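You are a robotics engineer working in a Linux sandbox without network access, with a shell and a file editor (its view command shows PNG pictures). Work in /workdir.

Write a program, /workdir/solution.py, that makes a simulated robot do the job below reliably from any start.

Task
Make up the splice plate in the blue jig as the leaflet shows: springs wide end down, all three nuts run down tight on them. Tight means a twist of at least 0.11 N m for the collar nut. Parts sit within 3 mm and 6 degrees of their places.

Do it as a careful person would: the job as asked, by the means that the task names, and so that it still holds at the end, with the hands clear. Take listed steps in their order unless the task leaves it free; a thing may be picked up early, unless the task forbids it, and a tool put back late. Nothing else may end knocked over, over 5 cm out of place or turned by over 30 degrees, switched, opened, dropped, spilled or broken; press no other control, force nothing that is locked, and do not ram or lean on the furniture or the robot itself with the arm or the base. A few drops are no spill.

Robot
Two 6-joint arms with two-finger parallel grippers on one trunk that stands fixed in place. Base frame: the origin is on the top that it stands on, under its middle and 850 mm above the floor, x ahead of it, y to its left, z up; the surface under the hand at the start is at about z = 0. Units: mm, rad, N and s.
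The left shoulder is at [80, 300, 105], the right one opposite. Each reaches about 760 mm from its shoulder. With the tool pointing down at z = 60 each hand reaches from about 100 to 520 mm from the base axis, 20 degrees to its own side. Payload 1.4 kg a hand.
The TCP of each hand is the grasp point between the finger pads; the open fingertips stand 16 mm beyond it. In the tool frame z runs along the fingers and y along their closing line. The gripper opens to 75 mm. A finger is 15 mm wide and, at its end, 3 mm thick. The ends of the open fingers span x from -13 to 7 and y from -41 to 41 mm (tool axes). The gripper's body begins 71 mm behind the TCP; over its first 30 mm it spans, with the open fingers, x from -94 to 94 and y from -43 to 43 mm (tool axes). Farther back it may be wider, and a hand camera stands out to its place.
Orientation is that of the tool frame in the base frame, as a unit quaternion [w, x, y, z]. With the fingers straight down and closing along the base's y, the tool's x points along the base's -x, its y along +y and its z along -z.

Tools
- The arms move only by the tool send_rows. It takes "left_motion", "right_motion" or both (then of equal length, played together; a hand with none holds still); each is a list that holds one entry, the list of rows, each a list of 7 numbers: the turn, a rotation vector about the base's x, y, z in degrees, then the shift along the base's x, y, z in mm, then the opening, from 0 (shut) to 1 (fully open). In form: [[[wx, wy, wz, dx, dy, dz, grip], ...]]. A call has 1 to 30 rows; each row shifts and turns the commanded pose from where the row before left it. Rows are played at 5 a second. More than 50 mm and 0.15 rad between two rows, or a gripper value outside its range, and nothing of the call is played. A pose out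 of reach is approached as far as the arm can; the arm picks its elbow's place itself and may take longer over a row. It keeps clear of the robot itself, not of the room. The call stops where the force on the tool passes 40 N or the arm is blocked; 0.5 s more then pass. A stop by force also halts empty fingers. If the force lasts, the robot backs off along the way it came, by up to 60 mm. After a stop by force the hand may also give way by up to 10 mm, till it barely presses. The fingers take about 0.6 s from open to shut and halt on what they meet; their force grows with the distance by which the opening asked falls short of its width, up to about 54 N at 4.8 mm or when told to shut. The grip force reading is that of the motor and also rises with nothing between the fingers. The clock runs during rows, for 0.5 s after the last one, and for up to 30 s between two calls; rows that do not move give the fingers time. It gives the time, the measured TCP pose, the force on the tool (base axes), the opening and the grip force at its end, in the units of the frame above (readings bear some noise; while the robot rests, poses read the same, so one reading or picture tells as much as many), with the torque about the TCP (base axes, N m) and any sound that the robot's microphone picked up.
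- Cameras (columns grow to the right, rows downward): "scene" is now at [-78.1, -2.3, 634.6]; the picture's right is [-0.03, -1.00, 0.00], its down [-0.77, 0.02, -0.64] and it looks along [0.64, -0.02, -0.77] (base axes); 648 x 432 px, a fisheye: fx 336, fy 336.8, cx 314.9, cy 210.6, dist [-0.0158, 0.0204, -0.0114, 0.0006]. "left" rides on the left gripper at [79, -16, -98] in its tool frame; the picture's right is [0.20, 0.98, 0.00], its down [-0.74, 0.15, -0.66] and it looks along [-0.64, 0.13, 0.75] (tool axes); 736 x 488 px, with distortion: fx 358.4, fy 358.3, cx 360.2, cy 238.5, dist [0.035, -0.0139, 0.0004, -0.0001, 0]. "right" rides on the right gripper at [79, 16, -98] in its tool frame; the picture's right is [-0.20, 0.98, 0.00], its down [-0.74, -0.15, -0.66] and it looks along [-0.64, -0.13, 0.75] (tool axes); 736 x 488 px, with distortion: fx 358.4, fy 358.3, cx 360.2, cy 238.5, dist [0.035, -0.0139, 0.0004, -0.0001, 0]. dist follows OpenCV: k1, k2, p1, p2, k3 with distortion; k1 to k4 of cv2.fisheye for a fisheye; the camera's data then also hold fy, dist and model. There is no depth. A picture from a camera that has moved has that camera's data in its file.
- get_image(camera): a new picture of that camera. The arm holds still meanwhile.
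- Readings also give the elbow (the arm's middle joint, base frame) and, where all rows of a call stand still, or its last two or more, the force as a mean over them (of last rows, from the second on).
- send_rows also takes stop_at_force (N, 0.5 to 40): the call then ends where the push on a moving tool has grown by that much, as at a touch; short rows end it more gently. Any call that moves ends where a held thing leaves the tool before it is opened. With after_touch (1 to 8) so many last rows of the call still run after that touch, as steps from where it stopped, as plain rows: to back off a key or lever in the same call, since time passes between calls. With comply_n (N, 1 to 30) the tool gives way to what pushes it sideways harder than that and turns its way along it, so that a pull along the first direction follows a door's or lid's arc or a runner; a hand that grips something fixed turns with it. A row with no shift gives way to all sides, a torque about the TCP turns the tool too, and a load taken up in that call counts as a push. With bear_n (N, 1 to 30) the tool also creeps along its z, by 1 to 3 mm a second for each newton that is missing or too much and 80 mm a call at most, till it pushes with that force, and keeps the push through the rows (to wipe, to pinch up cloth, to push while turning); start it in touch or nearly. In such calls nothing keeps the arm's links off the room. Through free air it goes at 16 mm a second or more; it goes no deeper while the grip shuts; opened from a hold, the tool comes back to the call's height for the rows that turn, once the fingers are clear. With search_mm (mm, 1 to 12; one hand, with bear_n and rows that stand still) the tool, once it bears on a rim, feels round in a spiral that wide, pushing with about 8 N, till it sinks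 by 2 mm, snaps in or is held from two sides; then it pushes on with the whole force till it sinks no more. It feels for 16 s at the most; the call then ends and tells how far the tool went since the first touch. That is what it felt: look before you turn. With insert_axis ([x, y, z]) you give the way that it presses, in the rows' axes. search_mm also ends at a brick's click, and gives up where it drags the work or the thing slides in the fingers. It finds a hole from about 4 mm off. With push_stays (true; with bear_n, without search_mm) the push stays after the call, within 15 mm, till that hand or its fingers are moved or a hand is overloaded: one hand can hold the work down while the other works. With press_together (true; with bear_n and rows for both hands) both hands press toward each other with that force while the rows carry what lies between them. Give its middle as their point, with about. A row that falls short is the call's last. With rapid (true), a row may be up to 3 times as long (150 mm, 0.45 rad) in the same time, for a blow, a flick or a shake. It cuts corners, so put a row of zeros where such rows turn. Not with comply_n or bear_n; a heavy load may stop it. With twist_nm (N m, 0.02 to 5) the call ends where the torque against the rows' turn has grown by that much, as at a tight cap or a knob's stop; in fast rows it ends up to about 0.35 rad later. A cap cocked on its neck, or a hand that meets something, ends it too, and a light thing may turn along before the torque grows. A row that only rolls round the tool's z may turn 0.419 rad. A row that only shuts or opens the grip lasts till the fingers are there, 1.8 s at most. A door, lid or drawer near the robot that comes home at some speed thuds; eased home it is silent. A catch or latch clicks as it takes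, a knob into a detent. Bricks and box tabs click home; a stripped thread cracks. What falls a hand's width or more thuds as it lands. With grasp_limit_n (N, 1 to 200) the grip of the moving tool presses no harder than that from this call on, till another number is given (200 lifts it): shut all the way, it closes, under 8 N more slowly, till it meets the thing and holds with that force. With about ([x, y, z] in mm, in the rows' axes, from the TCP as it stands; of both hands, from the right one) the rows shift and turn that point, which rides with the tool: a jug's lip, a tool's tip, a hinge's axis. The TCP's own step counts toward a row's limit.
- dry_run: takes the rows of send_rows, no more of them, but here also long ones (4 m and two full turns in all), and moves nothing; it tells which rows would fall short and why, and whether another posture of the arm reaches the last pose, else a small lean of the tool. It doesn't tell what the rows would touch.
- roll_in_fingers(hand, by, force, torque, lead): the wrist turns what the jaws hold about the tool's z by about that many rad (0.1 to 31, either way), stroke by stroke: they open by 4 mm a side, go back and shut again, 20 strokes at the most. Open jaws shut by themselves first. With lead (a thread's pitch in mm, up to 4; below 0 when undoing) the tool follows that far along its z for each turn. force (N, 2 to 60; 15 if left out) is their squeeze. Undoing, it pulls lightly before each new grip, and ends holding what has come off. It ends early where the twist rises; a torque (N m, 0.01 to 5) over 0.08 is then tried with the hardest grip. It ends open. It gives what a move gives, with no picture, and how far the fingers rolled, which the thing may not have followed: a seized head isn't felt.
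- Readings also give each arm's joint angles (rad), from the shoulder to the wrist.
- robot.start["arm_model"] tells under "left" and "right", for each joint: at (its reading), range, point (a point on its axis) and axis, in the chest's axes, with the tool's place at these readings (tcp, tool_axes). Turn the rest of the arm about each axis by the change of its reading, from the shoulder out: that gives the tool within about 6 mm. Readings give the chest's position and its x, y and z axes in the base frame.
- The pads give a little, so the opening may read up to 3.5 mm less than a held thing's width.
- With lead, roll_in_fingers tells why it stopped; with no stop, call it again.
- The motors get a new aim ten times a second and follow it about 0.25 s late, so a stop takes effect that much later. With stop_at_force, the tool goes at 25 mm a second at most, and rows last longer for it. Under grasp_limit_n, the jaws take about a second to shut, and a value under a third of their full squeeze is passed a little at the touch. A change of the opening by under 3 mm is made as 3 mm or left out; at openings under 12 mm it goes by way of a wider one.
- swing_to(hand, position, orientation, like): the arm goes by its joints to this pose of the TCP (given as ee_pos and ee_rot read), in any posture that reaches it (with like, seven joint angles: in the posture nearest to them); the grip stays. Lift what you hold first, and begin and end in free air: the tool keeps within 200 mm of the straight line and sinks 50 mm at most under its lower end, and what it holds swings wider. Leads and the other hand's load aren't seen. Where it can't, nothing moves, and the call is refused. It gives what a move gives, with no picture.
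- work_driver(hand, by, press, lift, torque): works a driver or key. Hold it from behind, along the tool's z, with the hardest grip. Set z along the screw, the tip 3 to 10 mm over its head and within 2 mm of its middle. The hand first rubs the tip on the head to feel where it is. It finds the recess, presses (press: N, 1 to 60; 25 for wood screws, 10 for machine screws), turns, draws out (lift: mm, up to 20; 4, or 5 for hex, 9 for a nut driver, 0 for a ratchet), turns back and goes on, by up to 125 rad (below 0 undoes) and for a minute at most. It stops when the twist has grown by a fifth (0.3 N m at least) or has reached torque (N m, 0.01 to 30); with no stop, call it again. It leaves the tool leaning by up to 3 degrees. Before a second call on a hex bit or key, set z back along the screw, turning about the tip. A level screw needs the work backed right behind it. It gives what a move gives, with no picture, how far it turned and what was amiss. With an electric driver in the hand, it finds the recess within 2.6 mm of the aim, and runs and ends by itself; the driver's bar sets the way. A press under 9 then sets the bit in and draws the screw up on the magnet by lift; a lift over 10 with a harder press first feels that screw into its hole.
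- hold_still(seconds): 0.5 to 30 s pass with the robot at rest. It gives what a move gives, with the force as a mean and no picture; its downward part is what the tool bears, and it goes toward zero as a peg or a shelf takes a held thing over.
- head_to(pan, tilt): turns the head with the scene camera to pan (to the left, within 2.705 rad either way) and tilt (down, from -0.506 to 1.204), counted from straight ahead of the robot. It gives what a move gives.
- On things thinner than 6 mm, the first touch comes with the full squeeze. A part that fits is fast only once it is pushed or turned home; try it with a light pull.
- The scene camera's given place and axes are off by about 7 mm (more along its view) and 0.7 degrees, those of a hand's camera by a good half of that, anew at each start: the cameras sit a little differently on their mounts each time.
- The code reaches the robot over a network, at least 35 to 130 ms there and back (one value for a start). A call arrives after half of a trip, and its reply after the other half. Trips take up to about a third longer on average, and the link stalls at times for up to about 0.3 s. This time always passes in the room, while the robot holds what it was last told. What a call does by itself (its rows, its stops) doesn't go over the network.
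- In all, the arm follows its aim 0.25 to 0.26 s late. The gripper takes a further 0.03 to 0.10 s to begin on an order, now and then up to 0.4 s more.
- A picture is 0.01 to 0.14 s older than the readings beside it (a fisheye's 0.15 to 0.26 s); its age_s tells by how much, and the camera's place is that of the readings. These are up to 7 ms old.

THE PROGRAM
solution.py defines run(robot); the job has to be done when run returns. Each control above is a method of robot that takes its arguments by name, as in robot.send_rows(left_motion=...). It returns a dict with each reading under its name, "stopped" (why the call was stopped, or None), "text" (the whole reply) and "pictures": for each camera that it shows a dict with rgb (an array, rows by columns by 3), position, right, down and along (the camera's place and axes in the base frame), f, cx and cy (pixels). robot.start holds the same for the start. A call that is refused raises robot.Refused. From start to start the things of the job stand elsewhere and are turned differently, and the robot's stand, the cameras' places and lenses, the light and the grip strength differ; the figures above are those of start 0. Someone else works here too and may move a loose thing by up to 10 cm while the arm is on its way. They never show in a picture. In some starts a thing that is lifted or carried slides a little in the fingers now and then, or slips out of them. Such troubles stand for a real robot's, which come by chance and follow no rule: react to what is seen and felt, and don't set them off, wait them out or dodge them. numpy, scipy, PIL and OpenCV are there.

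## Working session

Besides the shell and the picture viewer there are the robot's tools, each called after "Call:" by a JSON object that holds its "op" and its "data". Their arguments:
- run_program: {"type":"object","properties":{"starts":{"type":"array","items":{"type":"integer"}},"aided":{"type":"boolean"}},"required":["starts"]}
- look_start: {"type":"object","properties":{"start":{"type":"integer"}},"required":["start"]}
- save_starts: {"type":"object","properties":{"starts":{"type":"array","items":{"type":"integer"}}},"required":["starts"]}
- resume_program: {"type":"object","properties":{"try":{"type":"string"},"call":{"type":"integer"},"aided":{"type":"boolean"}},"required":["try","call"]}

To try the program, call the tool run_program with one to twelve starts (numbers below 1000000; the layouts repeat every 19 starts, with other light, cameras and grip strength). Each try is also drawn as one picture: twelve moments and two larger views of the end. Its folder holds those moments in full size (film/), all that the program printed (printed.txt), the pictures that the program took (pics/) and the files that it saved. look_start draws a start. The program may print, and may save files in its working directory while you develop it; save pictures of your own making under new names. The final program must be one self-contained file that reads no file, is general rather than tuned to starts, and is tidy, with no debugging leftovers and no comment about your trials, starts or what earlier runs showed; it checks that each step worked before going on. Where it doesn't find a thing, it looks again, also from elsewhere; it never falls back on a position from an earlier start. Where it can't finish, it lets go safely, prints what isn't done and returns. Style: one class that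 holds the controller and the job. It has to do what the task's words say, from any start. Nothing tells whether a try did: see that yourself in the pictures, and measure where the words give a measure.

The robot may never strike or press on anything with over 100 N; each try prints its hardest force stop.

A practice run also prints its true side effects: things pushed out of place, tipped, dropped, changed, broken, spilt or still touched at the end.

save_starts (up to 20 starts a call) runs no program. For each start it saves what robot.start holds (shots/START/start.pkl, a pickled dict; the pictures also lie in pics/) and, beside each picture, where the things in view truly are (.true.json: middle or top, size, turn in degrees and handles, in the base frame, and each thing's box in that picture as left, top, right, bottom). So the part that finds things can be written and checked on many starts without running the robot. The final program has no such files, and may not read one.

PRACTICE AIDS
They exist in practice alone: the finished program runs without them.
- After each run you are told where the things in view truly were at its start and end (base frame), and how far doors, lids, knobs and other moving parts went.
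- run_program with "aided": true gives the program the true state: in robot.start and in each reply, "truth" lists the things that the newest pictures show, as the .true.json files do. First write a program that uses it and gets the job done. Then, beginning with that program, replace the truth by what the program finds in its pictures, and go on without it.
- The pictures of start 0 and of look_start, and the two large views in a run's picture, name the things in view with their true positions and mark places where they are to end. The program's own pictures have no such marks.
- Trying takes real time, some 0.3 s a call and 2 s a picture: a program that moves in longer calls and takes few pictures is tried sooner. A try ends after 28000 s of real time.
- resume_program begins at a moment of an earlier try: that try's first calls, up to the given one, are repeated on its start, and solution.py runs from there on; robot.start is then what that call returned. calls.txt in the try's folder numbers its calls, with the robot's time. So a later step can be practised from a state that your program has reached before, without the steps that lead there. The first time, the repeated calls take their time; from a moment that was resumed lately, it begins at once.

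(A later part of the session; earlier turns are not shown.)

View /workdir/v/a.png

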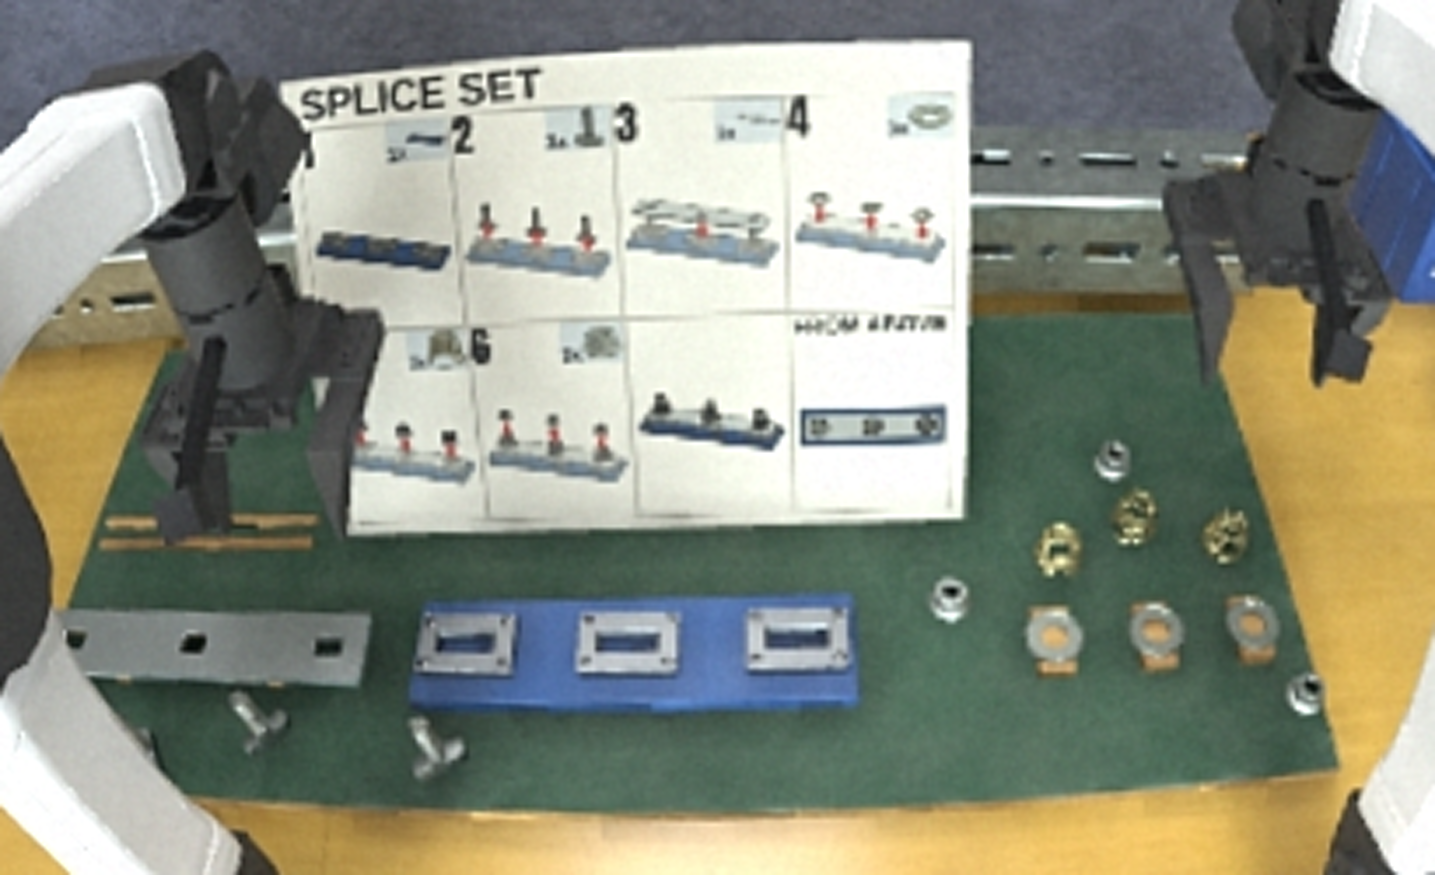

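View /workdir/v/b.png

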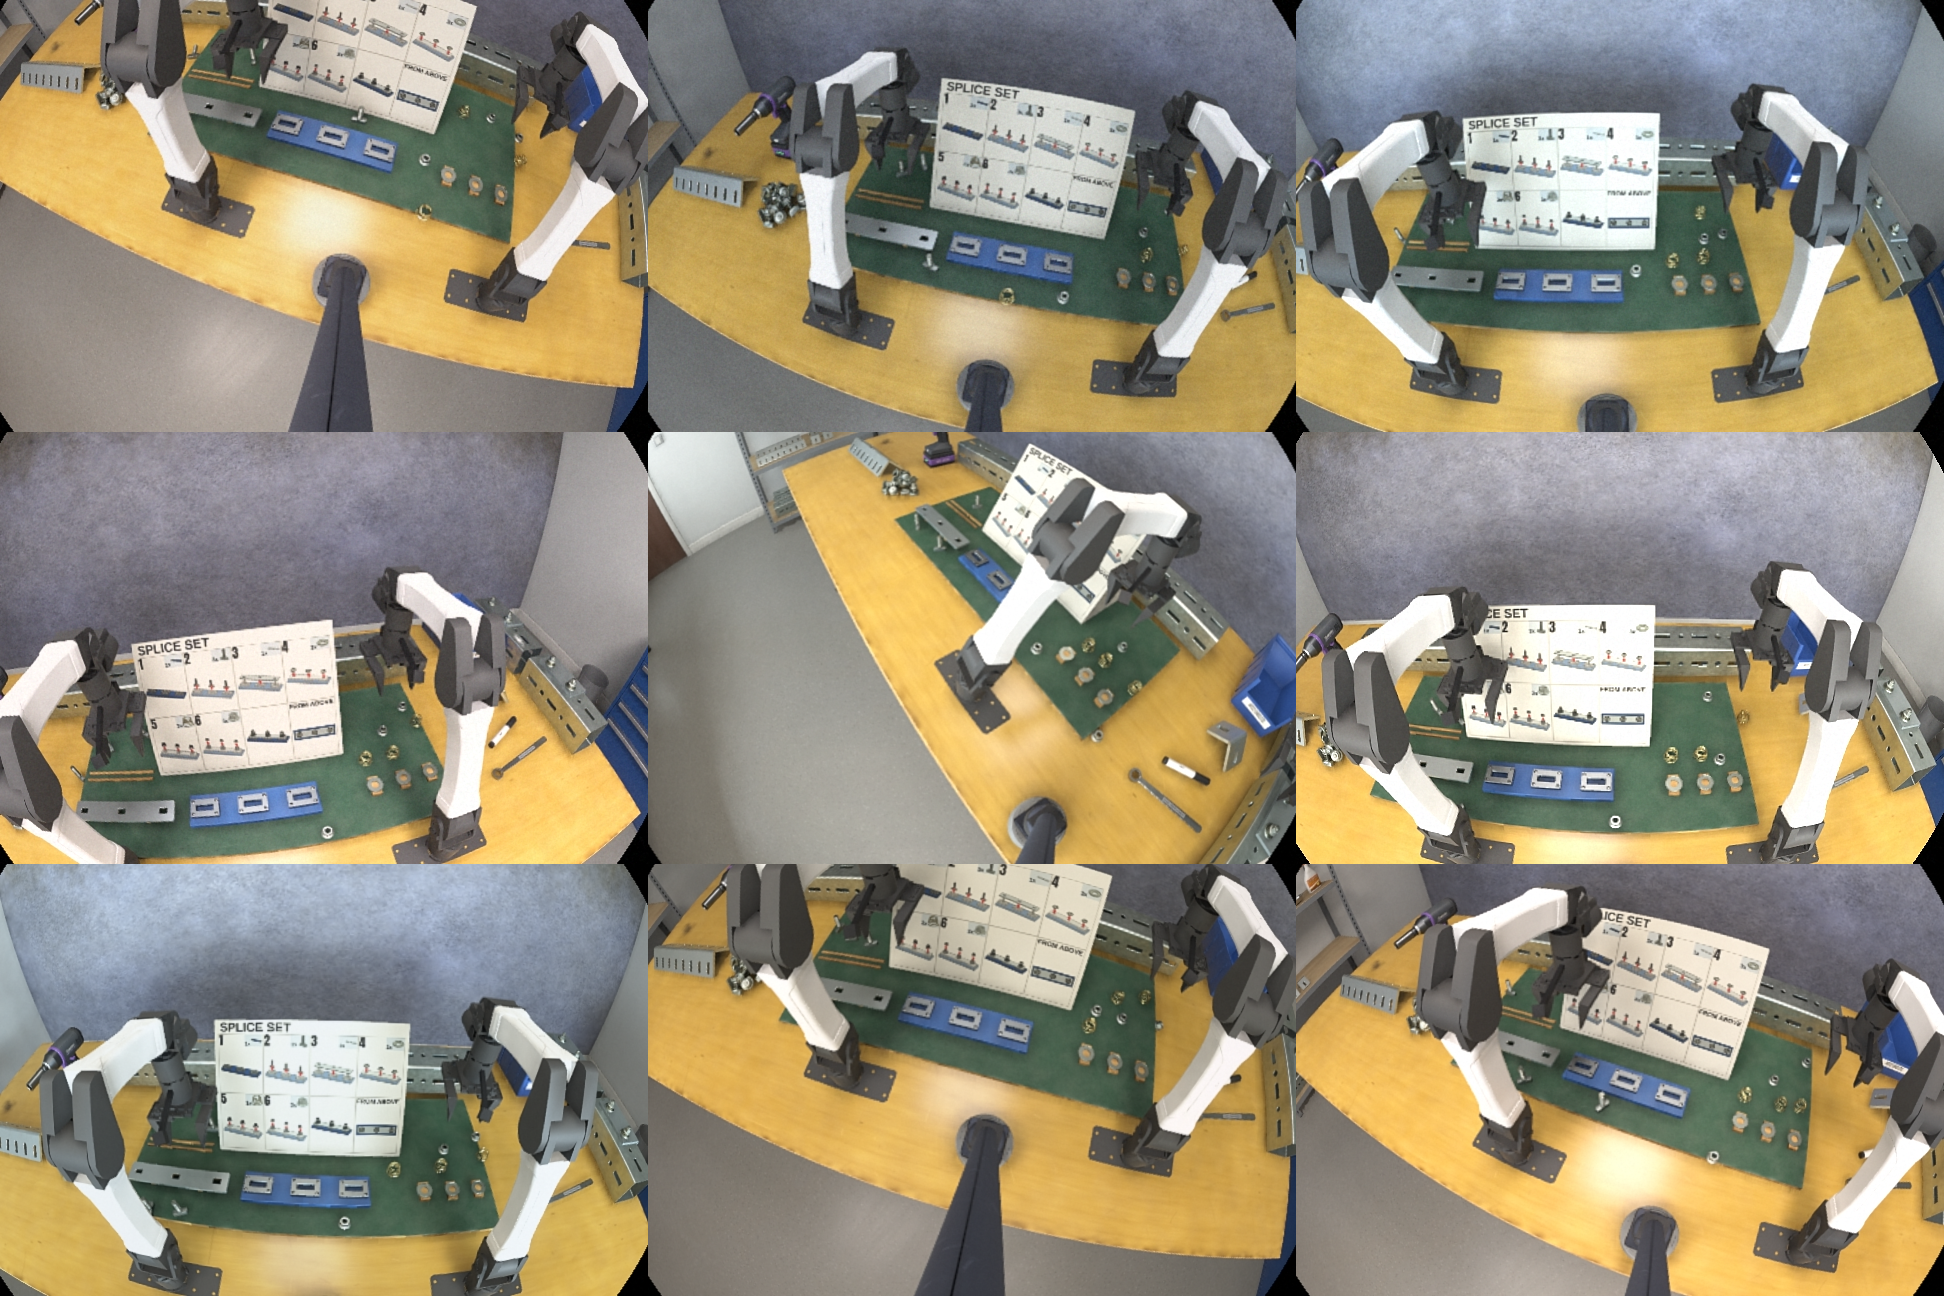

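```bash
cd /workdir && python3 -c "
import json,glob,pickle
for s in range(20):
    o={}
    for c in ['scene','left','right']:
        d=json.load(open(f'shots/{s}/pics/000_{c}.true.json'))
        for t in d['things']:
            e=(*[int(c) for c in t.get('centre',t.get('top',[0]))],t.get('yaw'),t.get('tilt'))
            if set(t)-{'name','centre','size','yaw','tilt','foot_top_z','box'} or 'yaw' not in t: print('   *',t)
            if e not in o.setdefault(t['name'],[]): o[t['name']].append(e)
    p=pickle.load(open(f'shots/{s}/start.pkl','rb'))
    print('---',s,p['pictures']['scene']['position'],p['head pan, tilt'],p['left_ee_pos'],p['right_ee_pos'],p['chest position'])
    for k,v in o.items():
        if k in('bare bolt','cone spring','collar nut') or (s<1) or (k=='splice plate' and v!=[(280,393,27,-90,0)]) or (k=='bolt jig' and v!=[(280,100,24,-90,0)]) or (k=='dished washer' and sorted(x[:2] for x in v)!=[(280,-285),(280,-220),(280,-155)]) or k not in('splice plate','bolt jig','dished washer','leaflet','green kit board'): print('  ',k,v)
"
```

```text
--- 0 [-78.1  -2.3 634.6] [-0.028, 0.876] [308.6, 297.0, 129.2] [399.5, -296.6, 130.1] [-0.0, 0.1, 105.0]
   splice plate [(280, 393, 27, -90.0, 0)]
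   bare bolt [(224, 330, 38, 135.0, 0), (206, 414, 38, -150.0, 0), (210, 212, 38, 118.0, 0)]
   dished washer [(280, -155, 23, -90.0, 0), (280, -220, 23, -90.0, 0), (280, -285, 23, -90.0, 0)]
   cone spring [(344, -168, 23, -151.0, 0), (369, -224, 23, 128.0, 0), (350, -285, 23, -90.0, 0)]
   collar nut [(315, -95, 19, 154.0, 0), (420, -220, 19, -90.0, 0), (232, -313, 19, 175.0, 0)]
   bolt jig [(280, 100, 24, -90.0, 0)]
   green kit board [(375, 100, 12, -90.0, 0)]
   leaflet [(473, 100, 145, -90.0, 0)]
--- 1 [-104.    18.1  611.5] [0.312, 1.201] [308.5, 296.3, 129.6] [399.6, -297.0, 130.7] [0.1, -0.1, 105.0]
   bare bolt [(468, 552, 6, -67.0, 90), (457, 360, 38, 21.0, 0), (351, 60, 38, -85.0, 0)]
   cone spring [(181, -119, 23, -15.0, 0), (471, -175, 23, -115.0, 0), (395, -339, 17, 67.0, 27)]
   collar nut [(303, -100, 19, 51.0, 0), (490, -252, 19, 103.0, 0), (473, -341, 7, 61.0, 0)]
   * {'name': 'sprung washer', 'centre': [649.0, 152.0, 111.0], 'moves': 'slides', 'axis': [0.0, 0.0, 1.0], 'now': 8.0, 'shut_open': [0.0, 18.0]}
   * {'name': 'sprung washer', 'centre': [649.0, 152.0, 111.0], 'moves': 'slides', 'axis': [0.0, 0.0, 1.0], 'now': 8.0, 'shut_open': [0.0, 18.0], 'box': [45, 477, 82, 493]}
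   * {'name': 'sprung washer', 'centre': [649.0, 152.0, 111.0], 'moves': 'slides', 'axis': [0.0, 0.0, 1.0], 'now': 8.0, 'shut_open': [0.0, 18.0]}
--- 2 [-82.   18.2 632. ] [0.229, 0.908] [399.7, 296.5, 109.8] [399.3, -296.7, 130.6] [-0.2, -0.1, 105.1]
   splice plate [(280, 293, 27, -90.0, 0)]
   bare bolt [(469, 313, 38, 123.0, 0), (505, 266, 38, -145.0, 0), (222, 162, 38, 77.0, 0)]
   dished washer [(280, -255, 23, -90.0, 0), (280, -320, 23, -90.0, 0), (280, -385, 23, -90.0, 0)]
   cone spring [(190, -5, 23, -144.0, 0), (350, -320, 23, -90.0, 0), (388, -435, 18, 71.0, 35)]
   collar nut [(212, -121, 19, 11.0, 0), (420, -320, 19, -90.0, 0)]
   slotted rail [(645, 392, 50, -89.0, 0), (650, -191, 50, -90.0, 0)]
   sprung washer [(649, 152, 111, None, None)]
   hammer bolt [(649, 152, 115, -89.0, 0)]
--- 3 [-7.510e+01 -5.000e-01  6.387e+02] [-0.007, 0.827] [308.6, 296.9, 130.8] [399.5, -296.9, 130.6] [-0.1, -0.1, 104.9]
   cone spring [(342, -147, 23, -95.0, 0), (350, -220, 23, -90.0, 0), (485, -238, 23, -94.0, 0)]
   bare bolt [(461, 408, 38, 69.0, 0), (402, 543, 26, 59.0, 0)]
   collar nut [(320, -65, 19, -23.0, 0), (405, -233, 19, 146.0, 0), (420, -285, 19, -90.0, 0)]
   short bracket [(470, -580, 6, -20.0, 45)]
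--- 4 [-70.2 -17.9 650.8] [-0.197, 0.689] [308.7, 296.7, 143.0] [399.4, -296.7, 130.9] [0.1, -0.1, 105.1]
   splice plate [(230, 343, 27, -90.0, 0)]
   bare bolt [(334, 493, 26, -127.0, 0), (452, 320, 38, 66.0, 0), (416, 412, 38, 32.0, 0)]
   dished washer [(230, -205, 23, -90.0, 0), (230, -270, 23, -90.0, 0), (230, -335, 23, -90.0, 0)]
   cone spring [(300, -205, 23, -90.0, 0), (300, -270, 23, -90.0, 0), (376, -362, 23, 31.0, 0)]
   collar nut [(150, -85, 19, -73.0, 0), (370, -270, 19, -90.0, 0), (432, -346, 19, -151.0, 0)]
   slotted rail [(600, -141, 50, -90.0, 0)]
   * {'name': 'sprung washer', 'centre': [438.0, -365.0, 111.0], 'moves': 'slides', 'axis': [0.0, 0.0, 1.0], 'now': 11.0, 'shut_open': [0.0, 18.0], 'box': [630, 353, 646, 377]}
   * {'name': 'flange nut', 'centre': [338.0, -365.0, 126.0], 'handles': [[338.0, -365.0, 128.0]], 'moves': 'turns', 'axis': [0.0, 0.0, -1.0], 'pivot': [338.0, -365.0, 120.0], 'now': 0.0, 'shut_open': [0.0, 1438.0], 'box': [617, 386, 635, 408]}
   * {'name': 'sprung washer', 'centre': [338.0, -365.0, 111.0], 'moves': 'slides', 'axis': [0.0, 0.0, 1.0], 'now': 11.0, 'shut_open': [0.0, 18.0], 'box': [611, 385, 632, 412]}
   * {'name': 'sprung washer', 'centre': [438.0, -365.0, 111.0], 'moves': 'slides', 'axis': [0.0, 0.0, 1.0], 'now': 11.0, 'shut_open': [0.0, 18.0]}
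   * {'name': 'flange nut', 'centre': [338.0, -365.0, 126.0], 'handles': [[338.0, -365.0, 128.0]], 'moves': 'turns', 'axis': [0.0, 0.0, -1.0], 'pivot': [338.0, -365.0, 120.0], 'now': 0.0, 'shut_open': [0.0, 1438.0]}
   * {'name': 'sprung washer', 'centre': [338.0, -365.0, 111.0], 'moves': 'slides', 'axis': [0.0, 0.0, 1.0], 'now': 11.0, 'shut_open': [0.0, 18.0]}
   * {'name': 'sprung washer', 'centre': [438.0, -365.0, 111.0], 'moves': 'slides', 'axis': [0.0, 0.0, 1.0], 'now': 11.0, 'shut_open': [0.0, 18.0], 'box': [191, 244, 223, 277]}
   * {'name': 'flange nut', 'centre': [338.0, -365.0, 126.0], 'handles': [[338.0, -365.0, 128.0]], 'moves': 'turns', 'axis': [0.0, 0.0, -1.0], 'pivot': [338.0, -365.0, 120.0], 'now': 0.0, 'shut_open': [0.0, 1438.0], 'box': [5, 4, 129, 111]}
   * {'name': 'sprung washer', 'centre': [338.0, -365.0, 111.0], 'moves': 'slides', 'axis': [0.0, 0.0, 1.0], 'now': 11.0, 'shut_open': [0.0, 18.0], 'box': [27, -15, 165, 110]}
--- 5 [-116.3   68.8  618.3] [1.005, 0.976] [389.5, 218.5, 130.7] [400.1, -296.6, 130.8] [0.1, -0.1, 105.1]
   splice plate [(280, 793, 27, -90.0, 0)]
   bare bolt [(441, 827, 38, -27.0, 0), (224, 701, 38, 150.0, 0), (223, 837, 38, -112.0, 0)]
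   dished washer [(280, 245, 23, -90.0, 0), (280, 180, 23, -90.0, 0), (280, 115, 23, -90.0, 0)]
   cone spring [(344, 233, 23, -175.0, 0), (350, 180, 23, -90.0, 0), (360, 86, 23, -31.0, 0)]
   collar nut [(235, 296, 19, -148.0, 0), (420, 180, 19, -90.0, 0), (216, 62, 7, 142.0, 0)]
   sprung washer [(438, -365, 111, None, None), (338, -365, 111, None, None)]
   flange nut [(338, -365, 126, None, None)]
--- 6 [-68.9   3.3 649.7] [0.037, 0.702] [308.2, 296.6, 129.6] [399.3, -296.6, 130.6] [0.2, 0.0, 104.9]
   splice plate [(230, 443, 27, -90.0, 0)]
   bare bolt [(394, 469, 38, 60.0, 0), (370, 392, 38, 47.0, 0)]
   dished washer [(230, -105, 23, -90.0, 0), (230, -170, 23, -90.0, 0), (230, -235, 23, -90.0, 0)]
   cone spring [(300, -105, 23, -90.0, 0), (300, -170, 23, -90.0, 0), (407, -299, 11, -26.0, 0)]
   collar nut [(152, 11, 19, -168.0, 0), (288, -213, 19, 2.0, 0), (468, -214, 19, 129.0, 0)]
   bolt jig [(230, 150, 24, -90.0, 0)]
   short bracket [(420, -530, 6, -20.0, 45)]
--- 7 [-69.6   4.4 648.5] [0.049, 0.716] [308.2, 296.7, 130.2] [399.8, -297.5, 130.6] [-0.0, 0.1, 105.0]
   splice plate [(280, 343, 27, -90.0, 0)]
   bare bolt [(435, 292, 38, -88.0, 0), (195, 385, 38, -173.0, 0), (200, 312, 38, -67.0, 0)]
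   dished washer [(280, -205, 23, -90.0, 0), (280, -270, 23, -90.0, 0), (280, -335, 23, -90.0, 0)]
   cone spring [(337, -143, 23, 93.0, 0), (345, -255, 23, 76.0, 0), (372, -373, 23, -47.0, 0)]
   collar nut [(209, -32, 19, -27.0, 0), (395, -274, 19, 38.0, 0), (432, -372, 19, -34.0, 0)]
   bolt jig [(280, 50, 24, -90.0, 0)]
--- 8 [-103.4   16.2  611.5] [0.278, 1.201] [308.5, 296.4, 142.1] [399.4, -296.4, 130.7] [-0.0, 0.0, 104.8]
   splice plate [(230, 393, 27, -90.0, 0)]
   bare bolt [(425, 500, 38, -14.0, 0), (386, 386, 38, 116.0, 0), (393, 446, 38, -69.0, 0)]
   dished washer [(230, -155, 23, -90.0, 0), (230, -220, 23, -90.0, 0), (230, -285, 23, -90.0, 0)]
   cone spring [(300, -155, 23, -90.0, 0), (401, -218, 23, 52.0, 0), (429, -290, 23, 160.0, 0)]
   collar nut [(347, -169, 19, 158.0, 0), (348, -233, 19, -52.0, 0), (368, -335, 13, 174.0, 36)]
   bolt jig [(230, 100, 24, -90.0, 0)]
--- 9 [-89.3  29.4 627.7] [0.394, 0.962] [308.3, 296.8, 140.2] [399.5, -296.8, 130.4] [0.0, 0.1, 105.1]
   splice plate [(280, 443, 27, -90.0, 0)]
   bare bolt [(207, 361, 38, -55.0, 0), (446, 557, 38, -95.0, 0), (213, 176, 38, 153.0, 0)]
   dished washer [(280, -105, 23, -90.0, 0), (280, -170, 23, -90.0, 0), (280, -235, 23, -90.0, 0)]
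   cone spring [(350, -105, 23, -90.0, 0), (357, -192, 23, 168.0, 0), (370, -242, 23, -7.0, 0)]
   collar nut [(186, -69, 19, 134.0, 0), (420, -170, 19, -90.0, 0), (511, -256, 19, -64.0, 0)]
   bolt jig [(280, 150, 24, -90.0, 0)]
--- 10 [-63.8   2.7 662.4] [0.028, 0.565] [308.5, 296.6, 129.5] [399.4, -296.8, 130.5] [0.1, 0.1, 105.0]
   bare bolt [(340, 404, 38, 55.0, 0), (474, 405, 38, -57.0, 0), (212, 417, 38, 173.0, 0)]
   cone spring [(479, -153, 23, -169.0, 0), (362, -235, 23, -15.0, 0), (334, -301, 23, 73.0, 0)]
   collar nut [(499, -207, 19, 162.0, 0), (332, -118, 19, -47.0, 0), (418, -338, 7, -109.0, 0)]
--- 11 [-83.5  42.1 642.7] [0.503, 0.78] [308.6, 296.8, 129.9] [399.1, -296.7, 130.8] [-0.0, 0.1, 105.1]
   splice plate [(280, 443, 27, -90.0, 0)]
   bare bolt [(211, 371, 38, -57.0, 0), (444, 628, 6, -3.0, 90)]
   dished washer [(280, -105, 23, -90.0, 0), (280, -170, 23, -90.0, 0), (280, -235, 23, -90.0, 0)]
   cone spring [(350, -105, 23, -90.0, 0), (350, -170, 23, -90.0, 0), (353, -254, 23, -25.0, 0)]
   collar nut [(348, -51, 19, -71.0, 0), (430, -169, 19, -113.0, 0), (403, -310, 7, -155.0, 180)]
   bolt jig [(280, 150, 24, -90.0, 0)]
   marker pen [(330, -490, 9, -65.0, 0)]
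--- 12 [-77.9  -7.5 635.1] [-0.091, 0.869] [308.6, 296.5, 129.5] [399.6, -296.3, 130.6] [0.0, -0.1, 105.2]
   splice plate [(230, 393, 27, -90.0, 0)]
   bare bolt [(362, 465, 38, -90.0, 0), (402, 367, 38, -138.0, 0), (290, 472, 38, 84.0, 0)]
   dished washer [(230, -155, 23, -90.0, 0), (230, -220, 23, -90.0, 0), (230, -285, 23, -90.0, 0)]
   cone spring [(285, -178, 23, -77.0, 0), (447, -228, 23, 41.0, 0), (301, -314, 23, 141.0, 0)]
   collar nut [(370, -155, 19, -90.0, 0), (435, -307, 19, -33.0, 0), (353, -300, 19, 155.0, 0)]
   bolt jig [(230, 100, 24, -90.0, 0)]
   * {'name': 'sprung washer', 'centre': [597.0, 252.0, 111.0], 'moves': 'slides', 'axis': [0.0, 0.0, 1.0], 'now': 8.0, 'shut_open': [0.0, 18.0]}
   * {'name': 'sprung washer', 'centre': [597.0, 252.0, 111.0], 'moves': 'slides', 'axis': [0.0, 0.0, 1.0], 'now': 8.0, 'shut_open': [0.0, 18.0], 'box': [205, 398, 257, 422]}
   * {'name': 'sprung washer', 'centre': [597.0, 252.0, 111.0], 'moves': 'slides', 'axis': [0.0, 0.0, 1.0], 'now': 8.0, 'shut_open': [0.0, 18.0]}
--- 13 [-78.2   4.8 634.5] [0.059, 0.878] [399.6, 296.2, 121.8] [399.8, -297.3, 130.5] [0.2, 0.2, 104.9]
   splice plate [(230, 293, 27, -90.0, 0)]
   bare bolt [(392, 466, 6, 5.0, 90), (442, 279, 38, -12.0, 0)]
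   dished washer [(230, -255, 23, -90.0, 0), (230, -320, 23, -90.0, 0), (230, -385, 23, -90.0, 0)]
   cone spring [(300, -255, 23, -90.0, 0), (300, -320, 23, -90.0, 0), (300, -385, 23, -90.0, 0)]
   collar nut [(347, -243, 19, -172.0, 0), (407, -320, 19, -113.0, 0), (384, -411, 19, -147.0, 0)]
   sprung washer [(597, 252, 111, None, None)]
   hammer bolt [(597, 252, 115, -89.0, 0)]
   slotted rail [(595, 392, 50, -89.0, 0), (600, -191, 50, -90.0, 0)]
--- 14 [-84.4  50.6 643.8] [0.59, 0.747] [308.4, 296.9, 129.4] [399.9, -297.0, 130.5] [-0.1, 0.1, 105.1]
   splice plate [(230, 493, 27, -90.0, 0)]
   bare bolt [(449, 489, 38, -40.0, 0), (146, 482, 38, 18.0, 0), (158, 318, 38, -27.0, 0)]
   dished washer [(230, -55, 23, -90.0, 0), (230, -120, 23, -90.0, 0), (230, -185, 23, -90.0, 0)]
   cone spring [(300, -55, 23, -90.0, 0), (300, -120, 23, -90.0, 0), (300, -185, 23, -90.0, 0)]
   collar nut [(200, 26, 19, 115.0, 0), (370, -120, 19, -90.0, 0), (449, -224, 19, -19.0, 0)]
   bolt jig [(230, 200, 24, -90.0, 0)]
--- 15 [-90.6 -17.2 622.3] [-0.243, 1.037] [308.5, 296.7, 130.1] [399.5, -296.9, 130.4] [-0.1, 0.0, 105.1]
   splice plate [(230, 343, 27, -90.0, 0)]
   bare bolt [(166, 218, 38, 67.0, 0), (423, 410, 38, -96.0, 0), (441, 324, 38, -5.0, 0)]
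   dished washer [(230, -205, 23, -90.0, 0), (230, -270, 23, -90.0, 0), (230, -335, 23, -90.0, 0)]
   cone spring [(300, -205, 23, -90.0, 0), (291, -297, 23, -117.0, 0), (439, -334, 23, 84.0, 0)]
   collar nut [(179, -116, 19, 59.0, 0), (391, -319, 19, -122.0, 0)]
   slotted rail [(600, -141, 50, -90.0, 0)]
   bolt jig [(230, 50, 24, -90.0, 0)]
--- 16 [-82.2  19.  631.9] [0.239, 0.909] [308.7, 296.4, 129.0] [399.5, -296.7, 130.4] [0.1, 0.0, 105.0]
   splice plate [(280, 443, 27, -90.0, 0)]
   bare bolt [(445, 401, 38, -2.0, 0), (222, 448, 38, -94.0, 0), (450, 499, 38, -50.0, 0)]
   dished washer [(280, -105, 23, -90.0, 0), (280, -170, 23, -90.0, 0), (280, -235, 23, -90.0, 0)]
   cone spring [(373, -99, 23, 87.0, 0), (350, -170, 23, -90.0, 0), (380, -289, 17, 177.0, 28)]
   collar nut [(347, 114, 19, 155.0, 0), (340, -222, 19, -20.0, 0), (493, -284, 13, -150.0, 40)]
   bolt jig [(280, 150, 24, -90.0, 0)]
--- 17 [-103.3   16.   611.6] [0.276, 1.201] [308.6, 297.0, 125.4] [399.4, -296.9, 130.5] [-0.0, 0.1, 105.0]
   bare bolt [(181, 334, 38, 102.0, 0), (453, 512, 38, 128.0, 0)]
   cone spring [(214, -96, 23, 134.0, 0), (349, -238, 23, -86.0, 0), (350, -285, 23, -90.0, 0)]
   collar nut [(342, -93, 19, -166.0, 0), (452, -218, 19, 23.0, 0), (394, -314, 19, -101.0, 0)]
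   marker pen [(330, -540, 9, -65.0, 0)]
--- 18 [-71.5  36.6 661.1] [0.393, 0.579] [308.6, 296.8, 129.6] [399.6, -296.9, 130.7] [0.0, 0.1, 105.0]
   splice plate [(280, 493, 27, -90.0, 0)]
   bare bolt [(424, 435, 38, 177.0, 0), (346, 159, 38, 46.0, 0)]
   dished washer [(280, -55, 23, -90.0, 0), (280, -120, 23, -90.0, 0), (280, -185, 23, -90.0, 0)]
   cone spring [(363, -52, 23, -149.0, 0), (353, -111, 23, 28.0, 0), (354, -238, 17, 97.0, 29)]
   collar nut [(314, 27, 19, 127.0, 0), (407, -131, 19, -73.0, 0), (499, -260, 7, 86.0, 180)]
   bolt jig [(280, 200, 24, -90.0, 0)]
   marker pen [(330, -440, 9, -65.0, 0)]
--- 19 [-101.8   -8.7  611.5] [-0.148, 1.201] [308.9, 297.0, 129.5] [399.4, -296.7, 130.5] [0.2, -0.1, 105.1]
   bare bolt [(224, 330, 38, 135.0, 0), (206, 414, 38, -150.0, 0), (210, 212, 38, 118.0, 0)]
   cone spring [(344, -168, 23, -151.0, 0), (369, -224, 23, 128.0, 0), (350, -285, 23, -90.0, 0)]
   collar nut [(315, -95, 19, 154.0, 0), (420, -220, 19, -90.0, 0), (232, -313, 19, 175.0, 0)]
```

Call:
{"op": "look_start", "data": {"start": 11}}

```text
time_s: 0.0
left_ee_pos: [308.6, 296.8, 129.9]
left_ee_rot: [0.004, -0.004, 1.0, -0.004]
left_wrist_force: [-0.6, -0.2, -1.0]
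left_wrist_torque: [-0.02, 0.04, 0.0]
left_width: 75.0
left_gripper_force: 0.1
left_joint angles: [0.005, 0.07, 0.0, 1.733, 1.33, 1.564, 0.014]
left_elbow: [98.1, 299.9, 368.0]
right_ee_pos: [399.1, -296.7, 130.8]
right_ee_rot: [0.003, 0.004, 1.0, 0.004]
right_wrist_force: [0.1, 0.9, -0.3]
right_wrist_torque: [0.01, 0.03, 0.0]
right_width: 75.0
right_gripper_force: 0.0
right_joint angles: [0.005, 0.433, 0.0, 1.272, 1.429, 1.564, 0.01]
right_elbow: [191.0, -299.3, 344.9]
chest position: [-0.0, 0.1, 105.1]
chest axes: [[1.0, 0.0, 0.0], [0.0, 1.0, 0.0], [0.0, 0.0, 1.0]]
head pan, tilt: [0.503, 0.78]
pictures: runs/002_start11/pics/000_scene.png, runs/002_start11/pics/000_right.png, runs/002_start11/pics/000_left.png
```

```bash
cd /workdir && ls runs runs/*; python3 -c "
import cv2,numpy as np
a=[cv2.imread(f'shots/{s}/pics/000_right.png') for s in (2,13,11,1)]
cv2.imwrite('v/a.png',np.vstack([np.hstack(a[:2]),np.hstack(a[2:])]))
"
```

```text
runs:
002_start11

runs/002_start11:
pics
```

View /workdir/runs/002_start11/pics/000_scene.png

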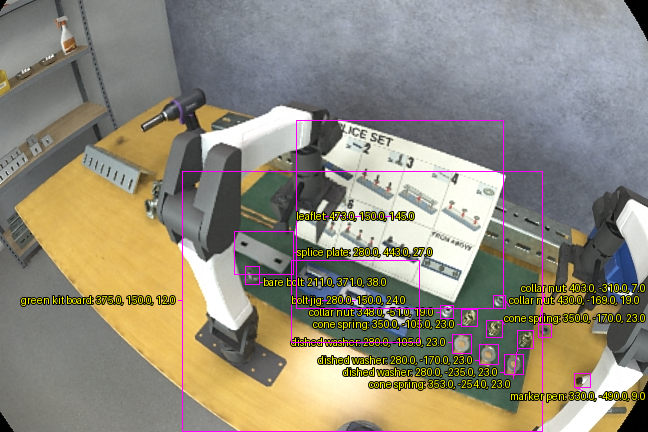

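View /workdir/v/a.png

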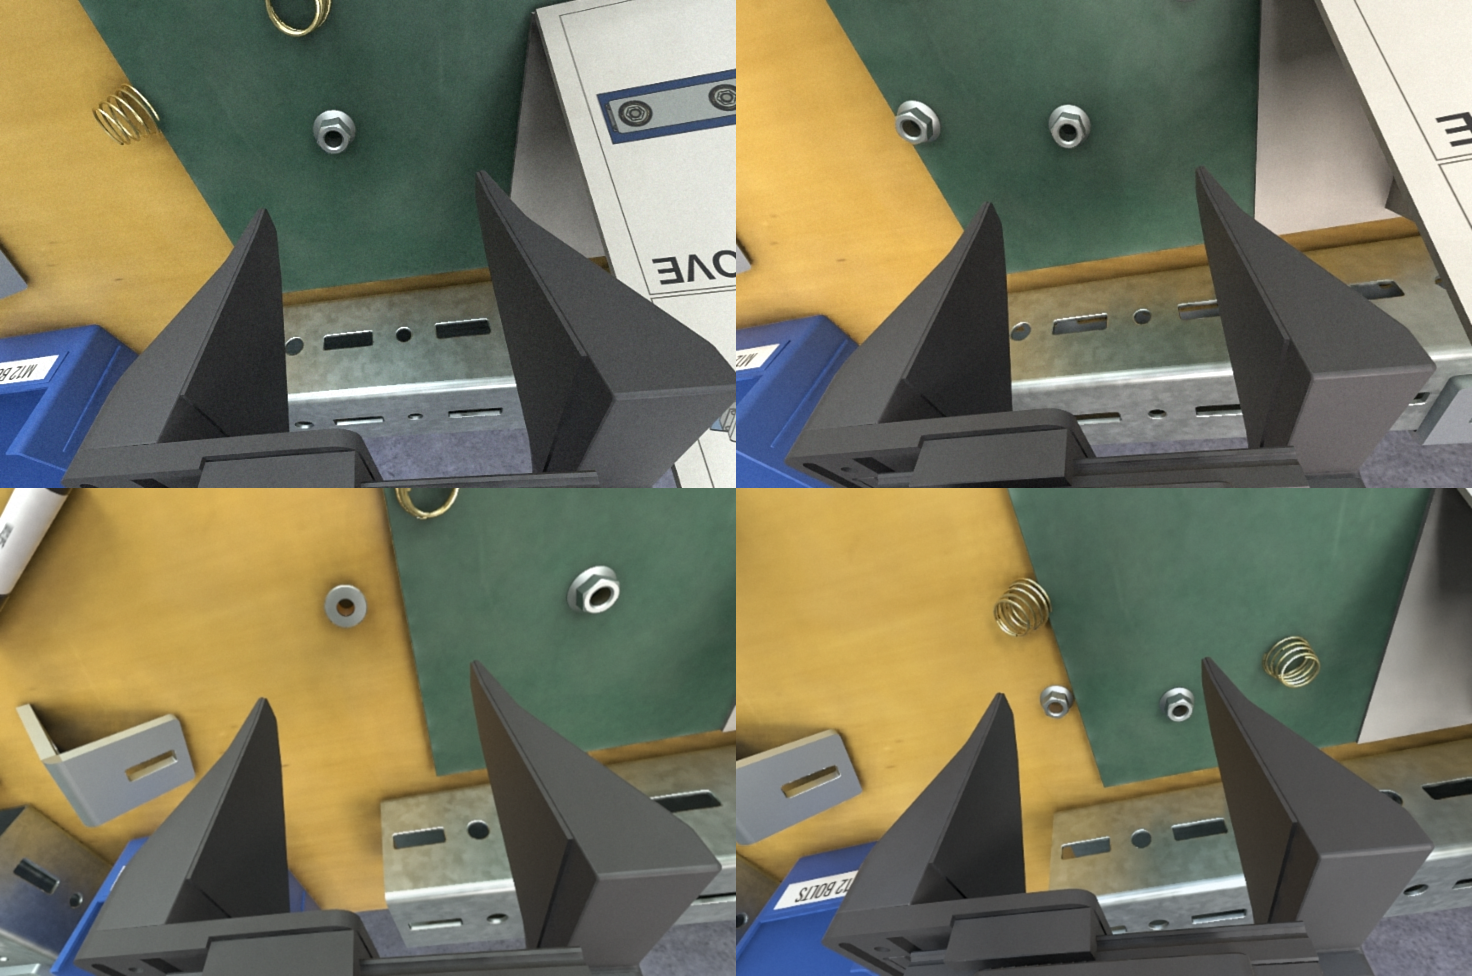

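```bash
mkdir -p /workdir/dev && cd /workdir && cat > dev/base0.py <<'EOF'
import numpy as np, pickle, time, os, sys
from scipy.spatial.transform import Rotation as Rot
DOWN=np.diag([-1.,1.,-1.])
def rz(d): return Rot.from_euler('z',d,degrees=True).as_matrix()
def ry(d): return Rot.from_euler('y',d,degrees=True).as_matrix()
def rx(d): return Rot.from_euler('x',d,degrees=True).as_matrix()
def qm(q): return Rot.from_quat([q[1],q[2],q[3],q[0]]).as_matrix()
class B:
    def __init__(s,robot):
        s.r=robot; s.last=robot.start; s.log=[]; s.grip={'left':1.,'right':1.}
        s.cmd={h:s.pose(h) for h in('left','right')}
    def pose(s,h): return np.array(s.last[h+'_ee_pos'],float),qm(s.last[h+'_ee_rot'])
    def call(s,name,tag='',**k):
        t=time.time()
        o=getattr(s.r,name)(**k); s.last=o if 'left_ee_pos' in o else s.last
        e={a:b for a,b in o.items() if a!='pictures'}
        e['pics']={c:{a:b for a,b in p.items() if a!='rgb'} for c,p in (o.get('pictures') or {}).items()}
        s.log.append((name,tag,k,e,time.time()-t))
        return o
    def go(s,h,p,R,grip=None,step=25,still=0,**k):
        p0,R0=s.cmd[h]; p=np.array(p,float)
        if grip is not None: s.grip[h]=grip
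        w=Rot.from_matrix(R@R0.T).as_rotvec(degrees=True)
        n=int(max(1,np.ceil(np.linalg.norm(p-p0)/step),np.ceil(np.linalg.norm(w)/7)))
        rows=[[*map(float,w/n),*map(float,(p-p0)/n),s.grip[h]]]*n+[[0,0,0,0,0,0,s.grip[h]]]*still
        for i in range(0,len(rows),30):
            o=s.call('send_rows',**{h+'_motion':[rows[i:i+30]]},**k)
        s.cmd[h]=(p,R)
        q,Q=s.pose(h)
        print(h,'to',p.round(1),'err',(q-p).round(1),Rot.from_matrix(Q@R.T).as_rotvec(degrees=True).round(1),'F',o[h+'_wrist_force'],'w',o[h+'_width'],o['stopped'],'t',o['time_s'])
        return o
    def pic(s,c,tag=''):
        return s.call('get_image',tag=tag,camera=c)
    def save(s): pickle.dump(s.log,open('log.pkl','wb'))
EOF
cat dev/base0.py > solution.py && cat >> solution.py <<'EOF'
def run(robot):
    b=B(robot)
    print(os.getcwd(),sys.version,[a for a in dir(robot) if a[0]!='_'])
    try:
        o=b.go('left',[308,297,160],DOWN)
        print(o.keys(),o['text'],list(o['pictures']))
        b.go('left',[280,190,120],DOWN)
        o=b.pic('left'); print(o.keys(),o['text'])
        b.go('left',[280,190,120],DOWN)
        b.go('left',[280,190,70],DOWN); b.pic('left')
        b.go('left',[280,100,70],DOWN); b.pic('left')
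        b.go('left',[240,100,60],DOWN); b.pic('left')
        b.go('left',[280,100,160],DOWN); b.pic('left')
        b.go('left',[330,100,220],ry(-20)@DOWN); b.pic('left')
        b.go('left',[330,200,130],ry(-20)@DOWN); b.pic('left')
        b.go('left',[210,212,130],DOWN); b.go('left',[210,212,90],DOWN); b.pic('left')
        b.go('left',[210,212,90],DOWN,grip=0); b.pic('left')
        b.go('left',[280,393,110],DOWN,grip=1); b.pic('left')
        b.go('right',[280,-220,130],DOWN);b.pic('right')
        b.go('right',[280,-220,55],DOWN);b.pic('right')
        b.go('right',[330,-220,65],DOWN);b.pic('right')
        b.go('right',[400,-220,60],DOWN);b.pic('right')
        b.go('right',[400,-220,60],DOWN,grip=0);b.pic('right')
        b.go('right',[300,-220,160],DOWN)
        b.pic('scene')
    finally: b.save()
EOF
```

```text
(no output)
```

Call:
{"op": "run_program", "data": {"starts": [0], "aided": true}}

```text
start 0: the program ran to its end; ended at 27 s after 35 calls; force stops 0; side effects: none; picture: runs/003_start0/film.png
truly, at the start (base frame, mm): splice plate middle [280.0, 393.0, 27.0], turned -90.0 degrees; bare bolt middle [224.0, 330.0, 38.0], turned 135.0 degrees; dished washer middle [280.0, -155.0, 23.0], turned -90.0 degrees; cone spring middle [344.0, -168.0, 23.0], turned -151.0 degrees; bare bolt middle [206.0, 414.0, 38.0], turned -150.0 degrees; dished washer middle [280.0, -220.0, 23.0], turned -90.0 degrees; cone spring middle [369.0, -224.0, 23.0], turned 128.0 degrees; bare bolt middle [210.0, 212.0, 38.0], turned 118.0 degrees; dished washer middle [280.0, -285.0, 23.0], turned -90.0 degrees; cone spring middle [350.0, -285.0, 23.0], turned -90.0 degrees; collar nut middle [315.0, -95.0, 19.0], turned 154.0 degrees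; collar nut middle [420.0, -220.0, 19.0], turned -90.0 degrees; collar nut middle [232.0, -313.0, 19.0], turned 175.0 degrees; bolt jig middle [280.0, 100.0, 24.0], turned -90.0 degrees; green kit board middle [375.0, 100.0, 12.0], turned -90.0 degrees; leaflet middle [473.0, 100.0, 145.0], turned -90.0 degrees
truly, at the end (base frame, mm): splice plate middle [280.0, 393.0, 27.0], turned -90.0 degrees; bare bolt middle [224.0, 330.0, 38.0], turned 135.0 degrees; dished washer middle [280.0, -155.0, 23.0], turned -90.0 degrees; cone spring middle [344.0, -168.0, 23.0], turned -151.0 degrees; bare bolt middle [206.0, 414.0, 38.0], turned -150.0 degrees; dished washer middle [280.0, -220.0, 23.0], turned -90.0 degrees; cone spring middle [369.0, -224.0, 23.0], turned 128.0 degrees; bare bolt middle [210.0, 212.0, 38.0], turned 118.0 degrees; dished washer middle [280.0, -285.0, 23.0], turned -90.0 degrees; cone spring middle [350.0, -285.0, 23.0], turned -90.0 degrees; collar nut middle [315.0, -95.0, 19.0], turned 154.0 degrees; collar nut middle [420.0, -220.0, 19.0], turned -90.0 degrees; collar nut middle [232.0, -313.0, 19.0], turned 175.0 degrees; flange nut middle [314.0, 641.0, 40.0], turned to 0.0 degrees (shut 0.0, open 3703.0); hammer bolt middle [314.0, 641.0, 26.0], turned -33.0 degrees; sprung washer middle [314.0, 641.0, 14.0], slid to -0.0 (shut 0.0, open 18.0)
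truly, parts that move: flange nut turns from 0 (shut) to 3703 (open) degrees: 0 at the start, 0 to 0 on the way, 0 at the end; sprung washer slides from 0 (shut) to 18 (open) mm: -0 at the start, -0 to -0 on the way, -0 at the end
rce: 0.0
left_joint angles: [0.009, 0.08, 0.0, 1.6, 1.442, 1.566, 0.012]
left_elbow: [101.0, 300.0, 367.9]
right_ee_pos: [399.5, -296.4, 130.1]
right_ee_rot: [0.004, 0.004, 1.0, 0.004]
right_wrist_force: [-0.2, 0.3, -0.2]
right_wrist_torque: [-0.05, 0.0, -0.02]
right_width: 75.0
right_gripper_force: 0.0
right_joint angles: [0.005, 0.435, 0.0, 1.272, 1.429, 1.562, 0.01]
right_elbow: [191.0, -299.0, 345.0]
left joints allow a turn about the tool's z of: [2.094, -2.094]
chest position: [-0.0, 0.1, 105.0]
chest axes: [[1.0, 0.0, 0.0], [0.0, 1.0, 0.0], [0.0, 0.0, 1.0]]
head pan, tilt: [-0.028, 0.876] []
left to [280. 190. 120.] err [-2.1  0.5  1.8] [-0.2  0.5 -1.1] F [0.4, -0.5, 1.2] w 75.0 None t 2.6
dict_keys(['stopped', 'text', 'taken', 'truth', 'pictures']) taken
left to [280. 190. 120.] err [-1.2 -0.7  1.1] [-0.3  0.2 -0.6] F [-0.3, 1.0, 1.4] w 75.0 None t 3.4
left to [280. 190.  70.] err [-5.1  0.8  2.7] [ 0.1  1.1 -0.3] F [0.0, -0.2, 1.7] w 75.0 None t 4.4
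left to [280. 100.  70.] err [-0.1 -0.3 -0.4] [-0.6 -0.3 -1. ] F [-1.8, 2.7, -0.7] w 75.0 None t 5.9
left to [240. 100.  60.] err [-3.4  3.1 -0.2] [ 0.5  0.9 -0.9] F [2.4, -1.5, 0.7] w 75.0 None t 7.0
left to [280. 100. 160.] err [ 1.5 -2.5 -1.2] [-1.  -1.   0.5] F [-2.8, 2.0, -1.4] w 75.0 None t 8.7
left to [330. 100. 220.] err [-3.   0.3 -2. ] [-0.2  1.4  0.4] F [0.0, 0.8, -1.0] w 75.0 None t 10.1
left to [330. 200. 130.] err [-2.7  1.9  1.2] [0.8 1.1 0.9] F [2.6, -1.7, 1.7] w 75.0 None t 12.0
left to [210. 212. 130.] err [5.3 0.2 0.6] [ 0.2 -1.1 -0.6] F [2.5, -0.4, 1.8] w 75.0 None t 13.7
left to [210. 212.  90.] err [-3.3  3.5  3.8] [ 0.6  0.7 -0.2] F [-0.2, -0.8, 1.0] w 75.0 None t 14.7
left to [210. 212.  90.] err [-1.2  1.7  1.6] [ 0.5  0.2 -0.5] F [-0.3, 0.0, 1.5] w 0.0 None t 16.0
left to [280. 393. 110.] err [0.6 1.1 0.8] [ 0.3 -0.5  1.1] F [-2.9, -1.5, -1.3] w 75.0 None t 18.2
right to [ 280. -220.  130.] err [-1.3  0.1  0.8] [0.3 0.6 0.5] F [3.2, 0.5, 1.3] w 75.0 None t 20.2
right to [ 280. -220.   55.] err [-5.  -0.6  4.2] [-0.1  1.3  0.3] F [0.0, -1.0, 1.4] w 75.0 None t 21.5
right to [ 330. -220.   65.] err [1.1 2.  0.1] [ 0.3 -0.5 -0.3] F [-2.3, -0.8, -1.2] w 75.0 None t 22.8
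right to [ 400. -220.   60.] err [ 2.2  1.5 -0.1] [ 0.5 -0.7 -0.5] F [-4.0, -0.1, -1.5] w 75.0 None t 24.0
right to [ 400. -220.   60.] err [-0.2  0.8 -0.7] [ 0.2  0.  -0.1] F [0.9, -0.1, 0.1] w 0.0 None t 25.3
right to [ 300. -220.  160.] err [ 3.7  0.2 -3.2] [ 0.5 -0.3  0.5] F [-0.7, 0.0, -0.9] w 0.0 None t 27.2
```

```bash
cd /workdir && ls runs/003_start0 runs/003_start0/pics | tr '\n' ' '; head -c 1500 runs/003_start0/printed.txt; head -8 runs/003_start0/calls.txt | cut -c1-300; cat > dev/mont.py <<'EOF'
import sys,cv2,numpy as np
def mont(files,out='/workdir/v/a.png',cols=2,scale=1.0,crop=None):
    ims=[]
    for f in files:
        im=cv2.imread(f) if isinstance(f,str) else f
        if crop: im=im[crop[1]:crop[3],crop[0]:crop[2]]
        im=cv2.resize(im,None,fx=scale,fy=scale,interpolation=cv2.INTER_CUBIC if scale>1 else cv2.INTER_AREA)
        if isinstance(f,str): cv2.putText(im,f.split('/')[-1][:-4],(3,13),0,0.45,(0,255,255),1)
        ims.append(im)
    H=max(i.shape[0] for i in ims);W=max(i.shape[1] for i in ims)
    ims=[cv2.copyMakeBorder(i,0,H-i.shape[0],0,W-i.shape[1],0) for i in ims]
    while len(ims)%cols: ims.append(ims[0]*0)
    cv2.imwrite(out,np.vstack([np.hstack(ims[i:i+cols]) for i in range(0,len(ims),cols)]))
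if __name__=='__main__':
    import argparse
    a=argparse.ArgumentParser();a.add_argument('f',nargs='+');a.add_argument('-c',type=int,default=2);a.add_argument('-s',type=float,default=1);a.add_argument('-o',default='/workdir/v/a.png');a.add_argument('-k',type=int,nargs=4)
    a=a.parse_args();mont(a.f,a.o,a.c,a.s,a.k)
EOF
F=($(ls runs/003_start0/pics/*_left.png | grep -v 000_)); python3 dev/mont.py ${F[@]:1:6}; G=($(ls runs/003_start0/pics/*_right.png| grep -v 000_)); python3 dev/mont.py ${F[@]:7:3} ${G[@]:1:3} -o v/b.png
```

```text
runs/003_start0: calls.txt film film.png log.pkl pics printed.txt solution.py  runs/003_start0/pics: 000_left.json 000_left.png 000_right.json 000_right.png 000_scene.json 000_scene.png 003_left.json 003_left.png 006_left.json 006_left.png 009_left.json 009_left.png 011_left.json 011_left.png 013_left.json 013_left.png 015_left.json 015_left.png 018_left.json 018_left.png 021_left.json 021_left.png 023_left.json 023_left.png 026_left.json 026_left.png 028_right.json 028_right.png 030_right.json 030_right.png 032_right.json 032_right.png 035_right.json 035_right.png 037_right.json 037_right.png 039_scene.json 039_scene.png /workdir/runs/003_start0 3.13.15 (main, Aug  5 2026, 12:25:43) [GCC 15.3.0] ['Refused', 'start']
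left to [308. 297. 160.] err [ 3.9 -0.7 -0.4] [-0.3 -1.   0.2] F [-3.9, 0.1, -1.5] w 75.0 None t 1.0
dict_keys(['stopped', 'text', 'time_s', 'left_ee_pos', 'left_ee_rot', 'left_wrist_force', 'left_wrist_torque', 'left_width', 'left_gripper_force', 'left_joint angles', 'left_elbow', 'right_ee_pos', 'right_ee_rot', 'right_wrist_force', 'right_wrist_torque', 'right_width', 'right_gripper_force', 'right_joint angles', 'right_elbow', "left joints allow a turn about the tool's z of", 'chest position', 'chest axes', 'head pan, tilt', 'truth', 'pictures']) time_s: 1.0
left_ee_pos: [311.9, 296.3, 159.6]
left_ee_rot: [0.009, -0.002, 1.0, -0.003]
left_wrist_force: [-3.9, 0.1, -1.5]
left_wrist_torque: [-0.04, -0.05, 0.01]
left_width: 75.0
left_gripper_force: 0.0
left_joint angles: [0.009, 0.08, 0.0, 1.6, 1.442, 1.566, 0.012]
left_elbow: [101.0, 300.0, 367.9]
right_ee_pos: [399.5, -296.4, 130.1]
right_ee_rot: [0.004, 0.004, 1.0, 0.004]
right_wrist_force: [-0.2, 0.3, -0.2]
right_wrist_torque: [-0.05, 0.0, -0.02]
right_width: 75.0
right_gripper_force: 0.0
right_joint angles: [0.005, 0.435, 0.0, 1.272, 1.429, 1.562, 0.01]
right_elbow: [191.0, -299.0, 345.0]
left joints allow a turn about the tool's z of: [2.094, -2.094]
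chest position: [-0.0, 0.1, 105.0]
chest axes: [[1.0, 0.0, 0.0], [0.0, 1.0, 0.0], [0.0, 0.0, 1.0]]
head pan, tilt: [-0.028, 0.876] []
left to [280. 190. 120.] err [-2.1  0.5  1.8]1 1.0 s send_rows
2 2.6 s send_rows
3 2.6 s get_image
4 3.4 s send_rows
5 4.4 s send_rows
6 4.5 s get_image
7 5.9 s send_rows
8 6.0 s get_image
```

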